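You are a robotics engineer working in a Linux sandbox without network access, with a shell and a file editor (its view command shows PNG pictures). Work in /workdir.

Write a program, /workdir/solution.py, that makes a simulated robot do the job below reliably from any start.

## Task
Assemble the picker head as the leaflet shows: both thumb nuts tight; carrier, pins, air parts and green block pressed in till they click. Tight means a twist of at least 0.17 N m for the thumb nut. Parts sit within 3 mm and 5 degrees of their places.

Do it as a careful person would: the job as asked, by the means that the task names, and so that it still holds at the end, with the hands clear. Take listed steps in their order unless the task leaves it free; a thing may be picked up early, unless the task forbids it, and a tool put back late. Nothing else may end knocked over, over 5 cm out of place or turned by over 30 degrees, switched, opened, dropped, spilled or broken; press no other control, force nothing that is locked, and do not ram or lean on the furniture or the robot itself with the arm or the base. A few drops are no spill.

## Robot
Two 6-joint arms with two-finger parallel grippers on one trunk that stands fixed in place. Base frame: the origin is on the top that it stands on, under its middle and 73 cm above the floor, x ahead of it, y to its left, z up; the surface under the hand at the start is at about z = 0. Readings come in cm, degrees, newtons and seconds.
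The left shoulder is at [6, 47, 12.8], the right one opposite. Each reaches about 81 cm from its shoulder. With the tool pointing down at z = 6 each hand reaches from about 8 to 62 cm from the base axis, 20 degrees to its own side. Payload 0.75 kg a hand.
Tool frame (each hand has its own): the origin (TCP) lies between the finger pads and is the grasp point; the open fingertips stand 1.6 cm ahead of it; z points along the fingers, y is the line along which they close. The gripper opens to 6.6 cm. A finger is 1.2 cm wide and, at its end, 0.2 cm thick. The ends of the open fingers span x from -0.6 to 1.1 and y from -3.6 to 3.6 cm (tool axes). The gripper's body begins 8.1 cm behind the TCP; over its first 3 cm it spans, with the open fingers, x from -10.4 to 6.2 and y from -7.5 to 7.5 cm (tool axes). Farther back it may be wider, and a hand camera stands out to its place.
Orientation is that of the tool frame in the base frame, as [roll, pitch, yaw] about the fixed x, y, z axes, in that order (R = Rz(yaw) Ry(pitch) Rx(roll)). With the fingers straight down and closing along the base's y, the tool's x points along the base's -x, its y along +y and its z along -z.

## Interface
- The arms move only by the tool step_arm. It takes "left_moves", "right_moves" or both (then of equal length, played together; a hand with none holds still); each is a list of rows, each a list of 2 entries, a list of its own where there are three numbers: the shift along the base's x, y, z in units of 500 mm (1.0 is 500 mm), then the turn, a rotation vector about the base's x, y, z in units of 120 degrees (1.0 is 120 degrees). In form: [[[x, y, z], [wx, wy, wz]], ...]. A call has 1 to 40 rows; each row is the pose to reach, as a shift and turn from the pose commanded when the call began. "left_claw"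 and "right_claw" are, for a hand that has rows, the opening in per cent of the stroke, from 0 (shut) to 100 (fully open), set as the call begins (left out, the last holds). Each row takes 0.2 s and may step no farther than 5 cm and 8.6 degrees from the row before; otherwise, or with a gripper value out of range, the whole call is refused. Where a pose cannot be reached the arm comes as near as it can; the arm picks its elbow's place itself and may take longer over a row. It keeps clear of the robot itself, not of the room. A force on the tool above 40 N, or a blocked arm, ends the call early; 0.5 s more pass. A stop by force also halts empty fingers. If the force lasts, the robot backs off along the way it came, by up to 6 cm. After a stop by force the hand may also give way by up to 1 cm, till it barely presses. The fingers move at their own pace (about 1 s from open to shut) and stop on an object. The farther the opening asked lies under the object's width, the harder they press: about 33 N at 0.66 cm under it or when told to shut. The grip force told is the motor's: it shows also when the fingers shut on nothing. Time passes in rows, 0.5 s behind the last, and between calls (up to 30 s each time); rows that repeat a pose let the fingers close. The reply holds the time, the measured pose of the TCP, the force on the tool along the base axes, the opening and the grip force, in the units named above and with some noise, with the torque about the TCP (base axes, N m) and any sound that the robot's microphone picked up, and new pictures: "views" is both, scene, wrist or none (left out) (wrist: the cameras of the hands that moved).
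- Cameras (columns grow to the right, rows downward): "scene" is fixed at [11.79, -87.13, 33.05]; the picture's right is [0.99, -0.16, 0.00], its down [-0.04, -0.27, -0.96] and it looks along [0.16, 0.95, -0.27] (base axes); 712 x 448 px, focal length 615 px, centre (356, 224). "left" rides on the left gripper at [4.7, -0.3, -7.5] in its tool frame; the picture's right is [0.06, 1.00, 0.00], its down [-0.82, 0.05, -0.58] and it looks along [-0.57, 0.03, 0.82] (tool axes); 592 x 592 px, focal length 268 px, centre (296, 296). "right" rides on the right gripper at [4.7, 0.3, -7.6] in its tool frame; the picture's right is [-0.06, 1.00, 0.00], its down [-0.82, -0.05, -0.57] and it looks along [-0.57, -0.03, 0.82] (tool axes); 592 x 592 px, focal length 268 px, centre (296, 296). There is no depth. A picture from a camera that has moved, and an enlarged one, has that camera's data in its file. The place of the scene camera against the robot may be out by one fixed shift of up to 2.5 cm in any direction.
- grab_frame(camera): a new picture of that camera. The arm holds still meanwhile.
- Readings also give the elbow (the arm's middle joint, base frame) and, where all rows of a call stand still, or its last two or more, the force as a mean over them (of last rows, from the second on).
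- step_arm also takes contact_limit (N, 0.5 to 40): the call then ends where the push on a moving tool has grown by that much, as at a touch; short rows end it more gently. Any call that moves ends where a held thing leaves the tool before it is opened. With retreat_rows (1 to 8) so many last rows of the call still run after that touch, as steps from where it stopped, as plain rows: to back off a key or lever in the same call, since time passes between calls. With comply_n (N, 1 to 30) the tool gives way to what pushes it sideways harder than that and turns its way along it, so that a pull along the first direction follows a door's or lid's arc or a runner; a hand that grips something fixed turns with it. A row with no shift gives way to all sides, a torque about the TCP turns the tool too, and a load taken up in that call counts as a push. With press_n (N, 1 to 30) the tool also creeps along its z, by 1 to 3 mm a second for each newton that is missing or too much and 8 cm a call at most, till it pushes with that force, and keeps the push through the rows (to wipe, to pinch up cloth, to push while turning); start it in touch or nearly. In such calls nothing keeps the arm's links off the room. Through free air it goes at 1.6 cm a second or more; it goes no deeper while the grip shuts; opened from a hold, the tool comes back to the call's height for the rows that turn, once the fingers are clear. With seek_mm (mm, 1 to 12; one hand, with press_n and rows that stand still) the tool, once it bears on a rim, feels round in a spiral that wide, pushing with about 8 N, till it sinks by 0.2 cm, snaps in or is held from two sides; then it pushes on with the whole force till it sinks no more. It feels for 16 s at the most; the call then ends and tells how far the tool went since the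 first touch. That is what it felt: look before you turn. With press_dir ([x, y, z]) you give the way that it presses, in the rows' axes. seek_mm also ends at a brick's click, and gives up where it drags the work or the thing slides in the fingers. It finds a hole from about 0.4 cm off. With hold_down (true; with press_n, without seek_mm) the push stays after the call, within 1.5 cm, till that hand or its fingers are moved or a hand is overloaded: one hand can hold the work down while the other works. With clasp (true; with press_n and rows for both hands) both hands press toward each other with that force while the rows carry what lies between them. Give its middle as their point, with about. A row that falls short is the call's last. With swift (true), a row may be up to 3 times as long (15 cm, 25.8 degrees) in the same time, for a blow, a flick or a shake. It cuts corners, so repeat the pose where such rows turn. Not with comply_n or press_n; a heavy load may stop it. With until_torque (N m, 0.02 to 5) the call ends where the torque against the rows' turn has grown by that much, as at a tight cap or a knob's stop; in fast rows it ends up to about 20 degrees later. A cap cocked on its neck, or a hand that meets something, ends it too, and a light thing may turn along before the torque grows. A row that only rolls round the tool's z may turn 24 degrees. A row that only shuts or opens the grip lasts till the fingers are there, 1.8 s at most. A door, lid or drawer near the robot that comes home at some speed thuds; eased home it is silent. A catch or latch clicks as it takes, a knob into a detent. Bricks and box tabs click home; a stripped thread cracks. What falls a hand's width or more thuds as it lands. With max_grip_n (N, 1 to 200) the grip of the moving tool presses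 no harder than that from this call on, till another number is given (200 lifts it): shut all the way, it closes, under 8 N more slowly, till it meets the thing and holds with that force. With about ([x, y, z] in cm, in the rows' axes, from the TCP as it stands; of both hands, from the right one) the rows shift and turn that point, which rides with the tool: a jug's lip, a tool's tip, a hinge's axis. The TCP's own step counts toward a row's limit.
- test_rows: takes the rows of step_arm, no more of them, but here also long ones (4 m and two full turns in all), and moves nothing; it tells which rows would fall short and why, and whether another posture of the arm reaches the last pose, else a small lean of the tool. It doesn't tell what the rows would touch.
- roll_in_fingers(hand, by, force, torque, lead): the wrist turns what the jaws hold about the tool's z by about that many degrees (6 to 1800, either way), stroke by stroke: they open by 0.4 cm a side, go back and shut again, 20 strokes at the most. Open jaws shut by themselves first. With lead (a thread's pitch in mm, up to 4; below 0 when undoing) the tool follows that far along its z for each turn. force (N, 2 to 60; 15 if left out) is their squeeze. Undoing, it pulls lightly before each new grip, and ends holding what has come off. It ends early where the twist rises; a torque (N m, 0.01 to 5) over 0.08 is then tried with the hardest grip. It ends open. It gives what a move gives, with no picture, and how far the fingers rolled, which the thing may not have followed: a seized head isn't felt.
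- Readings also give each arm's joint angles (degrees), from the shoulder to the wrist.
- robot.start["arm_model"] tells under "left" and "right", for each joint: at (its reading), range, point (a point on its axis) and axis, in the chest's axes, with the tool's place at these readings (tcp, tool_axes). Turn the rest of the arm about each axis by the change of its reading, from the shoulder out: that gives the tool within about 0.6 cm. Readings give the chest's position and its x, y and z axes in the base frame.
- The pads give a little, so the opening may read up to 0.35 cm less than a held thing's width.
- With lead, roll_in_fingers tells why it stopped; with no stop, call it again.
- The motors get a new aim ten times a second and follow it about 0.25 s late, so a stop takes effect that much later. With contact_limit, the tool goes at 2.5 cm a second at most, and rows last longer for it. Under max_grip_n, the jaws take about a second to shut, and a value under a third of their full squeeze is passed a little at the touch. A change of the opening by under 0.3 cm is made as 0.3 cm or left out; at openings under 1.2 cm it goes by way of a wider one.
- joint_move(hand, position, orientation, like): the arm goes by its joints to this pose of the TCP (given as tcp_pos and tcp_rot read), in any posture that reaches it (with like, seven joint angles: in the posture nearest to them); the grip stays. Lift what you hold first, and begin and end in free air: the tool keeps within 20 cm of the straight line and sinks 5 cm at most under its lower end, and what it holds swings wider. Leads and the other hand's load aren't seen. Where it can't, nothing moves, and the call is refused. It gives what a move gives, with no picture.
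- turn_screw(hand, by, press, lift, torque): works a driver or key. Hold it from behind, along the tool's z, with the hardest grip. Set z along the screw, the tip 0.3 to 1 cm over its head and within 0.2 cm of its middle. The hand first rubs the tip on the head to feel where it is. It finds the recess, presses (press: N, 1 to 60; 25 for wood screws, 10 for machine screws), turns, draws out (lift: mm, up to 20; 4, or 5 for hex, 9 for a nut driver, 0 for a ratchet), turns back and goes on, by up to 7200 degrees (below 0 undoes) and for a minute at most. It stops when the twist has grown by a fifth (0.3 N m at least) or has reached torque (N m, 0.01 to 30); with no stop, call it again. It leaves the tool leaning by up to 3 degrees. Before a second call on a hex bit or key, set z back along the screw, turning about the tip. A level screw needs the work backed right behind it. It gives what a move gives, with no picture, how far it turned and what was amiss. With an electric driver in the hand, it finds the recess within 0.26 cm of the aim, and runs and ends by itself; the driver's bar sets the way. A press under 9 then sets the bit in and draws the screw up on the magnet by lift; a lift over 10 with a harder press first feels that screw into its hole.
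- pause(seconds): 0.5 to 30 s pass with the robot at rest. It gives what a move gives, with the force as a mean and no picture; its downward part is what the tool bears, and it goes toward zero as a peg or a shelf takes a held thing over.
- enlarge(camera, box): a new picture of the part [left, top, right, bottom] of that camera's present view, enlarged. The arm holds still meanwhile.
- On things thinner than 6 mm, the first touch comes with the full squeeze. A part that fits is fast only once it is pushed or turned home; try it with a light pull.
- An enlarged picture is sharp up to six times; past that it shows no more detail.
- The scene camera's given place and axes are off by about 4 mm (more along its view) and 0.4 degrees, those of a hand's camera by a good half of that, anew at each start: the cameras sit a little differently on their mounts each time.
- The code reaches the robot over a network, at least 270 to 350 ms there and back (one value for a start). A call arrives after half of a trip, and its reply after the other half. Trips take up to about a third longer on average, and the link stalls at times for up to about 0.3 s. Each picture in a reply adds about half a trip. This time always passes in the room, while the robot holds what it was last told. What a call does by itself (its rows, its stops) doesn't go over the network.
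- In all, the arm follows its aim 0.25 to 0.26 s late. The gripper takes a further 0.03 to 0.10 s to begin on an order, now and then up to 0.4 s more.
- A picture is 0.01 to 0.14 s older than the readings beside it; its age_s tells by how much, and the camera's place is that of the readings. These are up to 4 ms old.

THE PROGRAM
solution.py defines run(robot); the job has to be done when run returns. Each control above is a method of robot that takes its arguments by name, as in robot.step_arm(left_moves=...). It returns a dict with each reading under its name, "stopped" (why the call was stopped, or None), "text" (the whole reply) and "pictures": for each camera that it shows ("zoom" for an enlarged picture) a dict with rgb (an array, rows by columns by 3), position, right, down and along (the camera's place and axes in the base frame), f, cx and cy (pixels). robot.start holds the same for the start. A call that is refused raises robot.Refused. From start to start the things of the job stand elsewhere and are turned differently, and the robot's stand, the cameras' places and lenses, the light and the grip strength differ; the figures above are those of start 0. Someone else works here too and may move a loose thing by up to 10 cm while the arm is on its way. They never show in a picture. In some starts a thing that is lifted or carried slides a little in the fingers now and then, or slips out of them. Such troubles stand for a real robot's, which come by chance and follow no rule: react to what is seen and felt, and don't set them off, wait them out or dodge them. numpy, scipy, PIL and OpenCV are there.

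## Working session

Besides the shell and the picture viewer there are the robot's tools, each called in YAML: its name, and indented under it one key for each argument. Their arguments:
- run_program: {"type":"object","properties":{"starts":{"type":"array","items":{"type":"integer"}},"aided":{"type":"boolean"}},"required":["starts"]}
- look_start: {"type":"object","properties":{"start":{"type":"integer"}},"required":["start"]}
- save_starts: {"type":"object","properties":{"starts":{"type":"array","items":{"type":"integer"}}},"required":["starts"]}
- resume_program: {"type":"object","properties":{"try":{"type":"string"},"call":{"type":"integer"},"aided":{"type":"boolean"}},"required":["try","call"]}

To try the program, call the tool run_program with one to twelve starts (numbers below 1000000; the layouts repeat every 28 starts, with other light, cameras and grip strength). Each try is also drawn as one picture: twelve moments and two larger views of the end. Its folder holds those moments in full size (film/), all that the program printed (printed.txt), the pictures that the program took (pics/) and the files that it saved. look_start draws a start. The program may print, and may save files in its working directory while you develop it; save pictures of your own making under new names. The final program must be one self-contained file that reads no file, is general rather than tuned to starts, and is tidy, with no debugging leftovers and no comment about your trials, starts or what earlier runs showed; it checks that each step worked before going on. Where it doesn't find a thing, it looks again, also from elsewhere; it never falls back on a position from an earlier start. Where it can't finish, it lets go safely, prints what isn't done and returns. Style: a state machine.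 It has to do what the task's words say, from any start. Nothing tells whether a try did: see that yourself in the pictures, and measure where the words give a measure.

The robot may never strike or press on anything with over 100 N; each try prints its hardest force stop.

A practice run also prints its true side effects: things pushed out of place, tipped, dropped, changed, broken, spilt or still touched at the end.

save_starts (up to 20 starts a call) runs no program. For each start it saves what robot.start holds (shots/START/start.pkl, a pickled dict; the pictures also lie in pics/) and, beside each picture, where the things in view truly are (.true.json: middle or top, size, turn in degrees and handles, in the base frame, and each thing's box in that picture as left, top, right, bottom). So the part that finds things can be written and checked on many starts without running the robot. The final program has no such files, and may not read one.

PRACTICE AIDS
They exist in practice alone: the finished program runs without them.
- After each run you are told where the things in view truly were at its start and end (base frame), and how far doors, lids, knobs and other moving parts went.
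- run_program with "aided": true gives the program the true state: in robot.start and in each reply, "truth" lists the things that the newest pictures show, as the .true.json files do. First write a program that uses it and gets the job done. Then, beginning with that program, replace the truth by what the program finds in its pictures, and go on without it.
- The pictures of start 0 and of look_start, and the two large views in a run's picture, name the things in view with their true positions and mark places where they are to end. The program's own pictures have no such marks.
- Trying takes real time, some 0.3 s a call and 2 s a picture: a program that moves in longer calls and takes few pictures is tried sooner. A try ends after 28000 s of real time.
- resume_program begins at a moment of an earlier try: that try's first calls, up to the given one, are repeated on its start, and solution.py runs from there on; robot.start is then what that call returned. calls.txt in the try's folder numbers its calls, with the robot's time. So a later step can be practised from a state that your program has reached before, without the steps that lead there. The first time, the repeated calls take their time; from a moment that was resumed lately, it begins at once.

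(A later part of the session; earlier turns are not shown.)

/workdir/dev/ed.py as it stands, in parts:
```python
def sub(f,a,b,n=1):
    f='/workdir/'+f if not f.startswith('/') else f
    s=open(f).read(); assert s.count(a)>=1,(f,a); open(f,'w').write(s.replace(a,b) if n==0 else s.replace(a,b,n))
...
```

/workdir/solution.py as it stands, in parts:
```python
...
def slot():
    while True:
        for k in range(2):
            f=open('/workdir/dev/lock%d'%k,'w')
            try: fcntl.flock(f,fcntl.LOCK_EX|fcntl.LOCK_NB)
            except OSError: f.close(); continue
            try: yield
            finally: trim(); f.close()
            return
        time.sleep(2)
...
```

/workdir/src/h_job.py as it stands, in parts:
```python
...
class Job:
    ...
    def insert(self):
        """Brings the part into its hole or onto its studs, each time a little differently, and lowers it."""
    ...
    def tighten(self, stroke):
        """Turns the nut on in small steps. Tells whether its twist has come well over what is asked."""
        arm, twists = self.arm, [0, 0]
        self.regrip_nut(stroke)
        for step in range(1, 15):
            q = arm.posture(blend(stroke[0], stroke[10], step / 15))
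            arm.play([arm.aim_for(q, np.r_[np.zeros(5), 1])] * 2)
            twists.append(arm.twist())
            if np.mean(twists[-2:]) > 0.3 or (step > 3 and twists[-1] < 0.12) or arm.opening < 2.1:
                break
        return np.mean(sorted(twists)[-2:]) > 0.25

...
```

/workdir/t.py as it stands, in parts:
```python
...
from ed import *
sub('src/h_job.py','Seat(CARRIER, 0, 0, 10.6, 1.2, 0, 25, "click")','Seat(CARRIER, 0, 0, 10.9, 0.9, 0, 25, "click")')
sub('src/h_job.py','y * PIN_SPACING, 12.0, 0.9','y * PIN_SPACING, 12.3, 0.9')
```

```bash
cd /workdir && sed -n 150,220p dev/dbg.py; for d in runs/045_*; do echo $d; grep -E "tighten|twist" $d/log.txt | cut -c1-260 | tail -8; done
```

```text
    hook_states(); job=D.job=Job(Spy(robot))
    pins=[t['centre'] for t in robot.start.get('truth') or [] if t['name']=='gripper pin']
    if pins: D.off=job.off=np.array(pins[0])*(1,1,0)-(6,-17,0)
    job.run(job.start); say('END',stack())
def truth(name,off=(32.5,9,0),near=None):
    ts=[t for t in D.last.get('truth') or [] if name in t['name']]
    return [((np.array(t['centre'])-off).round(1),t.get('tilt'),t.get('yaw')) for t in ts]
def true_of(job):
    n=[k for k,v in NAMES.items() if v is job.part.kind][0]; c=job.part.pose[:3,3] if job.in_hand is None else (job.arm.tool()@job.in_hand)[:3,3]
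    ts=sorted(truth(n,D.off),key=lambda t:norm(t[0]-c))
    return ('TRUE-est %s tilt %s yaw %s'%(ts[0][0]-c,ts[0][1],ts[0][2])) if ts else ''
D.off=(32.5,9,0)
def _push(r,dt,arm,*a,**k): say('   push',a[1],'miss',deg(D.job.miss()) if D.job.in_hand is not None else arm.tool()[:3,3],'F',arm.force.round(),true_of(D.job))
wrap(Arm,'push',_push); wrap(Arm,'twist',lambda r,dt,arm: say('   twist %.2f'%r,'q6 %.0f'%np.degrees(arm.q[5]),arm.tool()[:3,3],'F',arm.force.round(),arm.opening,true_of(D.job)))
wrap(Job,'look_at_held',lambda r,dt,job,*a: say('     miss',deg(job.miss()),true_of(job)))
def stack():
    return ' | '.join('%s %s t%s y%s'%(t['name'].split()[-1],np.array(t['centre'])-D.off,t['tilt'],t['yaw']) for t in D.last.get('truth') or [] if t['name'] in ('pin carrier','brass piston','thumb nut','end plate','gripper pin') and norm((np.array(t['centre'])-D.off)[:2])<7)
runs/045_start11
 554 1359s    twist 0.07 q6 81 [-0.03  4.47 10.88] F [ 11. -10.   5.] 2.38 TRUE-est [0.  0.  0.2] tilt 0 yaw 118.0
 560 1380s    twist 0.06 q6 81 [ 0.07  4.61 10.77] F [ 2. -1. -0.] 2.34 TRUE-est [0.  0.  0.2] tilt 0 yaw -44.0
 564 1397s    twist 0.07 q6 81 [ 0.05  4.56 10.94] F [-0. -1.  1.] 2.34 TRUE-est [0.  0.  0.1] tilt 0 yaw 156.0
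 568 1415s    twist 0.08 q6 81 [ 0.01  4.53 10.99] F [-6.  7.  0.] 2.38 TRUE-est [0.  0.  0.1] tilt 0 yaw -6.0
 572 1435s    twist 0.09 q6 81 [ 0.03  4.55 10.72] F [ 13. -13.   6.] 2.34 TRUE-est [0.  0.  0.1] tilt 0 yaw -168.0
 576 1452s    twist 0.08 q6 81 [ 0.01  4.52 10.87] F [-3.  3. -1.] 2.38 TRUE-est [ 0.  0. -0.] tilt 0 yaw 30.0
 585 1476s    twist 0.30 q6 -78 [-0.07  4.48 10.63] F [-6.  6. -0.] 2.3 TRUE-est [ 0.  0. -0.] tilt 0 yaw -40.0
 586 1478s    twist 0.34 q6 -74 [-0.06  4.49 10.64] F [-14.  12.  -7.] 2.3 TRUE-est [ 0.  0. -0.] tilt 0 yaw -43.0
runs/045_start12
 636 1661s    twist 0.09 q6 83 [ 0.06  4.56 10.78] F [ -5.   6. -11.] 2.38 TRUE-est [0.  0.  0.1] tilt 0 yaw 95.0
 640 1682s    twist 0.04 q6 83 [ 0.02  4.52 10.74] F [ 3. -3.  1.] 2.32 TRUE-est [0.  0.  0.1] tilt 0 yaw -65.0
 647 1709s    twist 0.08 q6 83 [ 0.02  4.52 10.92] F [-8. 11. -5.] 2.39 TRUE-est [ 0.  0. -0.] tilt 0 yaw 134.0
 656 1736s    twist 0.16 q6 -76 [-0.    4.51 10.98] F [ 8. -9.  3.] 2.38 TRUE-est [ 0.  0. -0.] tilt 0 yaw 27.0
 657 1738s    twist 0.07 q6 -71 [-0.04  4.52 10.98] F [-4.  4. -4.] 2.34 TRUE-est [ 0.  0. -0.] tilt 0 yaw 27.0
 658 1739s    twist 0.21 q6 -68 [-0.02  4.52 10.99] F [-3.  2. -6.] 2.32 TRUE-est [ 0.  0. -0.] tilt 0 yaw 27.0
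 659 1740s    twist 0.33 q6 -65 [-0.01  4.52 10.99] F [-4.  4. -6.] 2.32 TRUE-est [ 0.  0. -0.] tilt 0 yaw 27.0
 660 1742s    twist 0.37 q6 -61 [-0.01  4.52 11.  ] F [-9. 10. -9.] 2.34 TRUE-est [ 0.  0. -0.] tilt 0 yaw 24.0
runs/045_start13
 736 1955s    twist -0.00 q6 60 [-0.07  4.52 10.65] F [-15. -23.   0.] 2.34 TRUE-est [0.  0.  0.1] tilt 0 yaw 131.0
 740 1972s    twist 0.01 q6 59 [-0.11  4.52 10.74] F [-17. -24.  -0.] 2.34 TRUE-est [ 0.  0. -0.] tilt 0 yaw 7.0
 745 1991s    twist 0.05 q6 60 [-0.19  4.53 10.9 ] F [-15. -23.   0.] 2.37 TRUE-est [ 0.  0. -0.] tilt 0 yaw -117.0
 754 2013s    twist 0.16 q6 -70 [ 0.11  4.32 10.71] F [20. 19.  9.] 2.37 TRUE-est [ 0.  0. -0.] tilt 0 yaw -146.0
 755 2014s    twist 0.18 q6 -66 [ 0.08  4.36 10.7 ] F [13. 15.  5.] 2.34 TRUE-est [ 0.  0. -0.] tilt 0 yaw -146.0
 756 2016s    twist 0.24 q6 -63 [ 0.04  4.39 10.67] F [18. 19.  8.] 2.34 TRUE-est [ 0.  0. -0.] tilt 0 yaw -146.0
 757 2017s    twist 0.31 q6 -59 [ 0.02  4.43 10.66] F [18. 19.  8.] 2.34 TRUE-est [ 0.  0. -0.] tilt 0 yaw -148.0
 758 2018s    twist 0.33 q6 -55 [ 0.01  4.44 10.66] F [17. 17. 10.] 2.34 TRUE-est [ 0.  0. -0.] tilt 0 yaw -151.0
runs/045_start14
 610 1537s    twist 0.09 q6 85 [ 0.03  4.55 10.86] F [ 2. -3.  1.] 2.32 TRUE-est [0.  0.  0.1] tilt 0 yaw 176.0
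 614 1555s    twist 0.03 q6 85 [-0.03  4.51 10.77] F [ 1. -5.  0.] 2.39 TRUE-est [0.  0.  0.1] tilt 0 yaw 14.0
 619 1575s    twist 0.10 q6 85 [ 0.09  4.57 10.69] F [ 4. -4.  1.] 2.32 TRUE-est [ 0.  0. -0.] tilt 0 yaw -148.0
 629 1601s    twist 0.19 q6 -74 [ 0.02  4.5  10.78] F [ 1. -1.  0.] 2.32 TRUE-est [ 0.  0. -0.] tilt 0 yaw 155.0
 630 1602s    twist 0.23 q6 -70 [ 0.02  4.5  10.78] F [ 2. -3.  1.] 2.32 TRUE-est [ 0.  0. -0.] tilt 0 yaw 151.0
 631 1604s    twist 0.27 q6 -66 [ 0.02  4.5  10.78] F [ 5. -8.  2.] 2.32 TRUE-est [ 0.  0. -0.] tilt 0 yaw 148.0
 632 1605s    twist 0.29 q6 -62 [ 0.02  4.5  10.78] F [ 6. -8.  2.] 2.32 TRUE-est [ 0.  0. -0.] tilt 0 yaw 145.0
 633 1606s    twist 0.33 q6 -58 [ 0.01  4.5  10.78] F [ 5. -7.  2.] 2.32 TRUE-est [ 0.  0. -0.] tilt 0 yaw 142.0
runs/045_start15
 569 1412s    twist 0.01 q6 82 [-0.02  4.51 10.63] F [ 5. -4.  2.] 2.36 TRUE-est [0.  0.  0.1] tilt 0 yaw -145.0
 573 1430s    twist 0.03 q6 82 [ 0.06  4.62 10.67] F [-1.  2. -7.] 2.39 TRUE-est [0.  0.  0.1] tilt 0 yaw 52.0
 577 1448s    twist 0.04 q6 82 [ 0.05  4.6  10.73] F [-3.  3. -2.] 2.32 TRUE-est [ 0.  0. -0.] tilt 0 yaw -109.0
 589 1481s    twist 0.22 q6 -77 [-0.    4.54 10.7 ] F [ 5. -4.  1.] 2.32 TRUE-est [ 0.  0. -0.] tilt 0 yaw 167.0
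 590 1482s    twist 0.27 q6 -73 [-0.    4.54 10.7 ] F [ 1. -1. -0.] 2.32 TRUE-est [ 0.  0. -0.] tilt 0 yaw 164.0
 591 1483s    twist 0.29 q6 -69 [-0.    4.53 10.7 ] F [ 5. -3. -0.] 2.32 TRUE-est [ 0.  0. -0.] tilt 0 yaw 161.0
 592 1484s    twist 0.29 q6 -66 [-0.02  4.53 10.7 ] F [ 5. -4.  2.] 2.32 TRUE-est [ 0.  0. -0.] tilt 0 yaw 158.0
 593 1486s    twist 0.39 q6 -62 [-0.04  4.52 10.7 ] F [ 9. -9.  4.] 2.32 TRUE-est [ 0.  0. -0.] tilt 0 yaw 155.0
runs/045_start16
 708 1754s    twist 0.19 q6 -44 [ 0.01  4.46 10.65] F [13. 14. 10.] 2.34 TRUE-est [ 0.  0. -0.] tilt 0 yaw 18.0
 709 1755s    twist 0.24 q6 -40 [ 0.01  4.46 10.66] F [14. 14. 10.] 2.34 TRUE-est [ 0.  0. -0.] tilt 0 yaw 14.0
 710 1756s    twist 0.20 q6 -36 [ 0.01  4.45 10.66] F [13. 13. 11.] 2.34 TRUE-est [ 0.  0. -0.] tilt 0 yaw 10.0
 711 1757s    twist 0.27 q6 -32 [ 0.01  4.44 10.63] F [13. 13. 11.] 2.34 TRUE-est [ 0.  0. -0.] tilt 0 yaw 7.0
 712 1759s    twist 0.27 q6 -28 [ 0.01  4.44 10.63] F [13. 13.  9.] 2.34 TRUE-est [ 0.  0. -0.] tilt 0 yaw 4.0
 713 1760s    twist 0.32 q6 -23 [-0.    4.44 10.64] F [5. 4. 4.] 2.34 TRUE-est [ 0.  0. -0.] tilt 0 yaw 0.0
 714 1762s    twist 0.27 q6 -19 [-0.    4.44 10.63] F [13. 14. 11.] 2.34 TRUE-est [ 0.  0. -0.] tilt 0 yaw -4.0
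 715 1763s    twist 0.30 q6 -14 [-0.02  4.44 10.63] F [12. 13. 10.] 2.34 TRUE-est [ 0.  0. -0.] tilt 0 yaw -8.0
runs/045_start17
 660 1678s    twist 0.17 q6 -62 [ 0.11  4.24 10.63] F [16. 16.  8.] 2.31 TRUE-est [ 0.  0. -0.] tilt 0 yaw -85.0
 661 1679s    twist 0.28 q6 -59 [ 0.1   4.24 10.64] F [15. 16.  8.] 2.31 TRUE-est [ 0.  0. -0.] tilt 0 yaw -88.0
 662 1680s    twist 0.28 q6 -54 [ 0.08  4.22 10.63] F [15. 18.  7.] 2.34 TRUE-est [ 0.  0. -0.] tilt 0 yaw -91.0
 663 1682s    twist 0.27 q6 -50 [ 0.06  4.21 10.63] F [16. 17.  7.] 2.34 TRUE-est [ 0.  0. -0.] tilt 0 yaw -95.0
 664 1683s    twist 0.32 q6 -47 [ 0.05  4.21 10.63] F [15. 14.  7.] 2.34 TRUE-est [ 0.  0. -0.] tilt 0 yaw -98.0
 665 1684s    twist 0.25 q6 -42 [-0.01  4.25 10.62] F [15. 17.  7.] 2.34 TRUE-est [ 0.  0. -0.] tilt 0 yaw -103.0
 666 1686s    twist 0.32 q6 -38 [-0.02  4.26 10.63] F [14. 14.  7.] 2.34 TRUE-est [ 0.  0. -0.] tilt 0 yaw -106.0
 667 1687s    twist 0.37 q6 -34 [-0.05  4.25 10.63] F [13. 14.  8.] 2.34 TRUE-est [ 0.  0. -0.] tilt 0 yaw -110.0
runs/045_start3
 537 1403s    twist 0.02 q6 87 [ 0.07  4.57 10.97] F [ 1. -2. -0.] 2.38 TRUE-est [0.  0.  0.2] tilt 0 yaw 109.0
 541 1422s    twist 0.07 q6 87 [ 0.    4.55 10.99] F [2. 0. 0.] 2.38 TRUE-est [0.  0.  0.1] tilt 0 yaw -54.0
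 546 1441s    twist 0.03 q6 87 [-0.01  4.52 10.87] F [-1.  1. -0.] 2.32 TRUE-est [0.  0.  0.1] tilt 0 yaw 146.0
 552 1466s    twist 0.11 q6 87 [-0.02  4.5  10.85] F [ 1. -2. -0.] 2.39 TRUE-est [ 0.  0. -0.] tilt 0 yaw -17.0
 561 1493s    twist 0.27 q6 -72 [-0.03  4.51 10.87] F [ 4. -5.  3.] 2.38 TRUE-est [ 0.  0. -0.] tilt 0 yaw -133.0
 562 1495s    twist 0.24 q6 -68 [-0.02  4.51 10.88] F [ 4. -5.  2.] 2.38 TRUE-est [ 0.  0. -0.] tilt 0 yaw -137.0
 563 1496s    twist 0.33 q6 -65 [-0.02  4.52 10.86] F [ 4. -5.  4.] 2.38 TRUE-est [ 0.  0. -0.] tilt 0 yaw -141.0
 564 1497s    twist 0.33 q6 -60 [ 0.02  4.53 10.86] F [ 4. -4.  3.] 2.39 TRUE-est [ 0.  0. -0.] tilt 0 yaw -142.0
runs/045_start4
runs/045_start7
 612 1566s    twist 0.03 q6 84 [-0.04  4.49 10.65] F [ 3. -5. -0.] 2.34 TRUE-est [ 0.  0. -0.] tilt 0 yaw -36.0
 621 1595s    twist 0.12 q6 -74 [ 0.03  4.53 10.6 ] F [-1.  1. -1.] 2.34 TRUE-est [ 0.  0. -0.] tilt 0 yaw -150.0
 622 1596s    twist 0.12 q6 -70 [ 0.    4.51 10.6 ] F [ 0. -1. -0.] 2.31 TRUE-est [ 0.  0. -0.] tilt 0 yaw -150.0
 623 1598s    twist 0.22 q6 -67 [ 0.    4.51 10.61] F [-2.  3. -1.] 2.31 TRUE-est [ 0.  0. -0.] tilt 0 yaw -153.0
 624 1599s    twist 0.27 q6 -63 [ 0.    4.51 10.61] F [-2.  3. -2.] 2.31 TRUE-est [ 0.  0. -0.] tilt 0 yaw -156.0
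 625 1600s    twist 0.26 q6 -59 [-0.01  4.51 10.61] F [ 4. -7.  1.] 2.31 TRUE-est [ 0.  0. -0.] tilt 0 yaw -160.0
 626 1601s    twist 0.33 q6 -55 [-0.01  4.5  10.61] F [-3.  2. -1.] 2.31 TRUE-est [ 0.  0. -0.] tilt 0 yaw -162.0
 627 1603s    twist 0.39 q6 -51 [-0.01  4.5  10.62] F [-3.  5. -1.] 2.31 TRUE-est [ 0.  0. -0.] tilt 0 yaw -166.0
runs/045_start9
 666 1735s    twist 0.02 q6 84 [-0.01  4.5  10.84] F [-5.  5. -4.] 2.34 TRUE-est [0.  0.  0.2] tilt 0 yaw 54.0
 671 1757s    twist 0.06 q6 84 [-0.08  4.44 10.86] F [-3.  1. -0.] 2.39 TRUE-est [0.  0.  0.1] tilt 0 yaw -108.0
 675 1776s    twist -0.01 q6 85 [-0.1   4.44 10.84] F [-2. -1. -0.] 2.33 TRUE-est [0.  0.  0.1] tilt 0 yaw 88.0
 680 1796s    twist 0.05 q6 84 [-0.05  4.48 10.87] F [-1.  0. -0.] 2.38 TRUE-est [0.  0.  0.1] tilt 0 yaw -74.0
 685 1817s    twist 0.07 q6 84 [-0.05  4.47 10.58] F [-0. -2. -0.] 2.35 TRUE-est [ 0.  0. -0.] tilt 0 yaw 124.0
 694 1842s    twist 0.15 q6 -74 [ 0.01  4.5  10.94] F [ 4. -4.  1.] 2.32 TRUE-est [ 0.  0. -0.] tilt 0 yaw 66.0
 695 1843s    twist 0.27 q6 -71 [ 0.01  4.5  10.94] F [ 4. -4.  1.] 2.32 TRUE-est [ 0.  0. -0.] tilt 0 yaw 63.0
 696 1844s    twist 0.33 q6 -67 [ 0.01  4.5  10.94] F [ 4. -4. -0.] 2.32 TRUE-est [ 0.  0. -0.] tilt 0 yaw 60.0
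```

```bash
cd /workdir && for d in runs/045_start11 runs/045_start12; do echo $d; grep -E "twist|RELEASE thumb|SCREW|until|! " $d/log.txt | cut -c1-200 | sed -n '/SCREW/,/RELEASE thumb/p' | head -34; done
```

```text
runs/045_start11
 383  814s SCREW thumb nut 
 389  832s    twist 0.01 q6 61 [-0.3  -4.47 11.13] F [-16. -24.  -0.] 2.34 TRUE-est [0.  0.  0.6] tilt 0 yaw 13.0
 395  854s    twist 0.05 q6 61 [-0.21 -4.49 11.37] F [-14. -23.  -0.] 2.34 TRUE-est [0.  0.  0.5] tilt 0 yaw -109.0
 399  869s    twist 0.04 q6 61 [-0.25 -4.47 11.23] F [-16. -24.   0.] 2.3 TRUE-est [0.  0.  0.5] tilt 0 yaw 129.0
 403  883s    twist 0.07 q6 61 [-0.17 -4.47 10.68] F [-12. -19.  -2.] 2.3 TRUE-est [0.  0.  0.5] tilt 0 yaw 9.0
 409  901s    twist 0.03 q6 61 [-0.16 -4.45 10.95] F [ -5. -10.   3.] 2.3 TRUE-est [0.  0.  0.4] tilt 0 yaw -112.0
 414  919s    twist 0.03 q6 61 [-0.18 -4.43 11.29] F [-10. -16.   0.] 2.34 TRUE-est [0.  0.  0.4] tilt 0 yaw 128.0
 419  935s    twist 0.02 q6 61 [-0.1  -4.47 10.8 ] F [-14. -22.  -0.] 2.34 TRUE-est [0.  0.  0.4] tilt 0 yaw 8.0
 423  950s    twist 0.07 q6 61 [-0.21 -4.45 10.64] F [-12. -20.  -0.] 2.3 TRUE-est [0.  0.  0.3] tilt 0 yaw -111.0
 427  964s    twist 0.06 q6 61 [-0.13 -4.47 11.11] F [-16. -24.  -0.] 2.34 TRUE-est [0.  0.  0.3] tilt 0 yaw 129.0
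 431  980s    twist 0.04 q6 61 [-0.21 -4.48 11.3 ] F [-14. -22.   0.] 2.34 TRUE-est [0.  0.  0.3] tilt 0 yaw 10.0
 438 1000s    twist 0.07 q6 61 [-0.17 -4.45 10.87] F [-13. -22.  -0.] 2.34 TRUE-est [0.  0.  0.2] tilt 0 yaw -111.0
 442 1014s    twist 0.06 q6 61 [-0.11 -4.47 10.63] F [-13. -21.   0.] 2.34 TRUE-est [0.  0.  0.2] tilt 0 yaw 130.0
 447 1032s    twist 0.05 q6 60 [-0.23 -4.46 10.96] F [-14. -21.   0.] 2.3 TRUE-est [0.  0.  0.2] tilt 0 yaw 10.0
 451 1048s    twist 0.06 q6 61 [-0.18 -4.47 11.02] F [-15. -23.  -0.] 2.34 TRUE-est [0.  0.  0.1] tilt 0 yaw -111.0
 455 1063s    twist 0.03 q6 61 [-0.16 -4.46 10.63] F [-14. -22.   0.] 2.34 TRUE-est [0.  0.  0.1] tilt 0 yaw 130.0
 459 1078s    twist 0.06 q6 60 [-0.22 -4.48 10.63] F [-16. -23.   0.] 2.3 TRUE-est [0.  0.  0.1] tilt 0 yaw 10.0
 463 1093s    ! step_arm stopped in row 21 (right hand): the torque grew by the amount asked; the commanded pose is now the measured one | stopped in row 21 (right hand): the torque grew by the amount
 469 1107s    twist 0.05 q6 -63 [ 0.06 -4.56 10.62] F [17. 19.  8.] 2.34 TRUE-est [ 0.  0. -0.] tilt 0 yaw -113.0
 470 1108s    twist 0.12 q6 -59 [ 0.06 -4.56 10.63] F [17. 20.  7.] 2.34 TRUE-est [ 0.  0. -0.] tilt 0 yaw -117.0
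 471 1109s    twist 0.11 q6 -55 [ 0.06 -4.58 10.63] F [17. 19.  8.] 2.34 TRUE-est [ 0.  0. -0.] tilt 0 yaw -121.0
 472 1110s    twist 0.12 q6 -51 [ 0.05 -4.57 10.62] F [16. 18.  7.] 2.34 TRUE-est [ 0.  0. -0.] tilt 0 yaw -125.0
 478 1126s    twist 0.06 q6 61 [-0.18 -4.45 10.63] F [-11. -18.  -0.] 2.38 TRUE-est [ 0.  0. -0.] tilt 0 yaw 116.0
 482 1138s    ! step_arm stopped in row 10 (right hand): the torque grew by the amount asked; the commanded pose is now the measured one | stopped in row 10 (right hand): the torque grew by the amount
 488 1148s    twist 0.32 q6 -63 [ 0.11 -4.6  10.72] F [11. 12.  7.] 2.38 TRUE-est [ 0.  0. -0.] tilt 0 yaw 76.0
 489 1150s    twist 0.23 q6 -60 [ 0.08 -4.57 10.7 ] F [18. 20.  9.] 2.38 TRUE-est [ 0.  0. -0.] tilt 0 yaw 76.0
 490 1151s    twist 0.18 q6 -55 [ 0.08 -4.56 10.71] F [17. 19.  7.] 2.38 TRUE-est [ 0.  0. -0.] tilt 0 yaw 76.0
 491 1152s    twist 0.15 q6 -51 [ 0.07 -4.57 10.68] F [16. 19.  9.] 2.38 TRUE-est [ 0.  0. -0.] tilt 0 yaw 75.0
 492 1153s    twist 0.07 q6 -47 [ 0.05 -4.51 10.67] F [16. 18.  7.] 2.34 TRUE-est [ 0.  0. -0.] tilt 0 yaw 75.0
 492 1153s RELEASE thumb nut 
 517 1207s SCREW thumb nut 
 523 1228s    twist 0.05 q6 81 [ 0.04  4.53 11.06] F [-9. 10. -8.] 2.38 TRUE-est [0.  0.  0.5] tilt 0 yaw 169.0
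 528 1249s    twist -0.00 q6 81 [ 0.07  4.59 11.15] F [ 7. -7.  1.] 2.3 TRUE-est [0.  0.  0.5] tilt 0 yaw 8.0
 533 1270s    twist 0.06 q6 81 [ 0.03  4.53 11.15] F [ 9. -8.  4.] 2.38 TRUE-est [0.  0.  0.5] tilt 0 yaw -154.0
runs/045_start12
 471 1049s SCREW thumb nut 
 476 1072s    twist 0.03 q6 87 [ 0.06 -4.53 11.25] F [-4. -7. -5.] 2.38 TRUE-est [0.  0.  0.7] tilt 0 yaw 85.0
 480 1092s    twist 0.02 q6 87 [-0.01 -4.5  11.28] F [-2. -4.  0.] 2.32 TRUE-est [0.  0.  0.5] tilt 0 yaw -77.0
 487 1115s    twist 0.08 q6 87 [ 0.02 -4.52 11.29] F [ 8. 11.  4.] 2.39 TRUE-est [0.  0.  0.5] tilt 0 yaw 122.0
 492 1136s    twist 0.04 q6 86 [ 0.1  -4.61 11.05] F [-5. -7. -6.] 2.34 TRUE-est [0.  0.  0.5] tilt 0 yaw -41.0
 497 1156s    twist 0.06 q6 87 [ 0.11 -4.58 11.  ] F [ -7. -12.  -6.] 2.36 TRUE-est [0.  0.  0.4] tilt 0 yaw 157.0
 502 1175s    twist 0.04 q6 86 [-0.04 -4.5  11.22] F [11. 13.  9.] 2.38 TRUE-est [0.  0.  0.4] tilt 0 yaw -5.0
 506 1193s    twist 0.04 q6 86 [ 0.08 -4.59 11.11] F [-6. -9. -0.] 2.34 TRUE-est [0.  0.  0.3] tilt 0 yaw -167.0
 510 1212s    twist 0.05 q6 86 [-0.02 -4.53 11.  ] F [-0.  0.  1.] 2.39 TRUE-est [0.  0.  0.3] tilt 0 yaw 32.0
 515 1233s    twist 0.06 q6 86 [-0.1  -4.49 10.78] F [2. 4. 0.] 2.32 TRUE-est [0.  0.  0.2] tilt 0 yaw -133.0
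 519 1253s    twist 0.05 q6 86 [-0.07 -4.48 10.97] F [-5. -6. -1.] 2.38 TRUE-est [0.  0.  0.2] tilt 0 yaw 66.0
 524 1274s    twist 0.09 q6 86 [-0.03 -4.52 10.53] F [-7. -8. -5.] 2.36 TRUE-est [0.  0.  0.1] tilt 0 yaw -97.0
 528 1293s    twist 0.09 q6 86 [-0.04 -4.51 10.69] F [4. 4. 1.] 2.34 TRUE-est [0.  0.  0.1] tilt 0 yaw 102.0
 533 1316s    twist 0.05 q6 87 [-0.   -4.5  10.67] F [ 1.  2. -0.] 2.39 TRUE-est [0.  0.  0.1] tilt 0 yaw -60.0
 539 1341s    twist 0.07 q6 86 [-0.01 -4.5  10.87] F [ 8. 11.  5.] 2.32 TRUE-est [ 0.  0. -0.] tilt 0 yaw 138.0
 544 1358s    ! step_arm stopped in row 15 (right hand): the torque grew by the amount asked; the commanded pose is now the measured one | stopped in row 15 (right hand): the torque grew by the amount
 549 1368s    twist 0.27 q6 -72 [ 0.05 -4.54 11.05] F [4. 5. 3.] 2.39 TRUE-est [ 0.  0. -0.] tilt 0 yaw 69.0
 550 1370s    twist 0.20 q6 -68 [ 0.02 -4.52 11.04] F [4. 6. 4.] 2.38 TRUE-est [ 0.  0. -0.] tilt 0 yaw 69.0
 551 1371s    twist 0.16 q6 -64 [ 0.01 -4.51 11.02] F [11. 14.  8.] 2.36 TRUE-est [ 0.  0. -0.] tilt 0 yaw 69.0
 552 1372s    twist 0.17 q6 -60 [-0.02 -4.46 11.01] F [ 9. 13.  6.] 2.34 TRUE-est [ 0.  0. -0.] tilt 0 yaw 69.0
 553 1373s    twist 0.35 q6 -56 [-0.02 -4.46 11.  ] F [11. 14.  8.] 2.32 TRUE-est [ 0.  0. -0.] tilt 0 yaw 69.0
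 554 1375s    twist 0.42 q6 -53 [ 0.01 -4.5  11.  ] F [ 8. 10.  5.] 2.34 TRUE-est [ 0.  0. -0.] tilt 0 yaw 68.0
 554 1375s RELEASE thumb nut 
 582 1434s SCREW thumb nut 
 586 1452s    twist 0.05 q6 83 [ 0.07  4.58 11.31] F [-3.  3. -4.] 2.32 TRUE-est [0.  0.  0.6] tilt 0 yaw -90.0
 591 1474s    twist 0.04 q6 83 [ 0.07  4.53 11.09] F [0. 0. 0.] 2.38 TRUE-est [0.  0.  0.5] tilt 0 yaw 108.0
 597 1496s    twist 0.06 q6 83 [ 0.03  4.51 11.03] F [ 0. -0.  1.] 2.36 TRUE-est [0.  0.  0.5] tilt 0 yaw -54.0
 601 1515s    twist 0.08 q6 83 [ 0.06  4.54 11.04] F [-5.  8. -1.] 2.34 TRUE-est [0.  0.  0.4] tilt 0 yaw 144.0
 605 1534s    twist 0.06 q6 83 [ 0.14  4.59 11.01] F [ 11. -14.   5.] 2.39 TRUE-est [0.  0.  0.4] tilt 0 yaw -17.0
 610 1552s    twist 0.05 q6 83 [ 0.14  4.62 10.86] F [ 5. -7. -2.] 2.34 TRUE-est [0.  0.  0.3] tilt 0 yaw -179.0
 614 1570s    twist 0.07 q6 83 [ 0.11  4.55 10.84] F [-12.  15.  -8.] 2.34 TRUE-est [0.  0.  0.3] tilt 0 yaw 23.0
 621 1596s    twist 0.06 q6 83 [ 0.09  4.59 10.76] F [ 7. -9.  0.] 2.38 TRUE-est [0.  0.  0.2] tilt 0 yaw -139.0
 626 1617s    twist 0.03 q6 83 [ 0.09  4.58 10.68] F [ 14. -18.   4.] 2.32 TRUE-est [0.  0.  0.2] tilt 0 yaw 59.0
 632 1642s    twist 0.06 q6 83 [ 0.06  4.56 10.87] F [-12.  17.  -7.] 2.38 TRUE-est [0.  0.  0.2] tilt 0 yaw -102.0
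```

```bash
cd /workdir && cat > /tmp/e.py <<'EOF'
import sys; sys.path.insert(0,'/workdir/dev')
from ed import *
sub('src/h_job.py','(step > 3 and twists[-1] < 0.12)','(step > 3 and max(twists) < 0.15)')
sub('src/h_job.py','np.mean(sorted(twists)[-2:]) > 0.25','np.mean(sorted(twists)[-2:]) > 0.28')
EOF
cat dev/ed.py; python /tmp/e.py; python dev/build.py; awk 'length>120{print FILENAME": "FNR": "length}' src/*.py; python -m pyflakes solution.py 2>&1 | head; cat dev/build.py
```

```text
def sub(f,a,b,n=1):
    f='/workdir/'+f if not f.startswith('/') else f
    s=open(f).read(); assert s.count(a)>=1,(f,a); open(f,'w').write(s.replace(a,b) if n==0 else s.replace(a,b,n))
def between(f,a,b,new):
    f='/workdir/'+f if not f.startswith('/') else f
    s=open(f).read(); i=s.index(a); j=s.index(b,i+1) if b else len(s); open(f,'w').write(s[:i]+new+s[j:])
2626 lines
src/b_vision.py: 28: 121
src/b_vision.py: 84: 121
src/c_models.py: 146: 121
src/e_world.py: 16: 121
src/e_world.py: 60: 121
src/e_world.py: 174: 121
src/f_find.py: 6: 122
src/f_find.py: 66: 124
src/f_find.py: 134: 125
src/h_job.py: 8: 122
src/h_job.py: 331: 122
src/h_job.py: 632: 124
python3.13: No module named pyflakes
import glob,sys
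src=''
for f in sorted(glob.glob('/workdir/src/[a-z]_*.py')): src+=open(f).read()+'\n'
src=src.rstrip('\n')+'\n'
for f in sys.argv[1:]: src+='\n\n'+open(f).read()
open('/workdir/solution.py','w').write(src)
compile(src,'solution.py','exec'); print(len(src.split('\n')),'lines')
```

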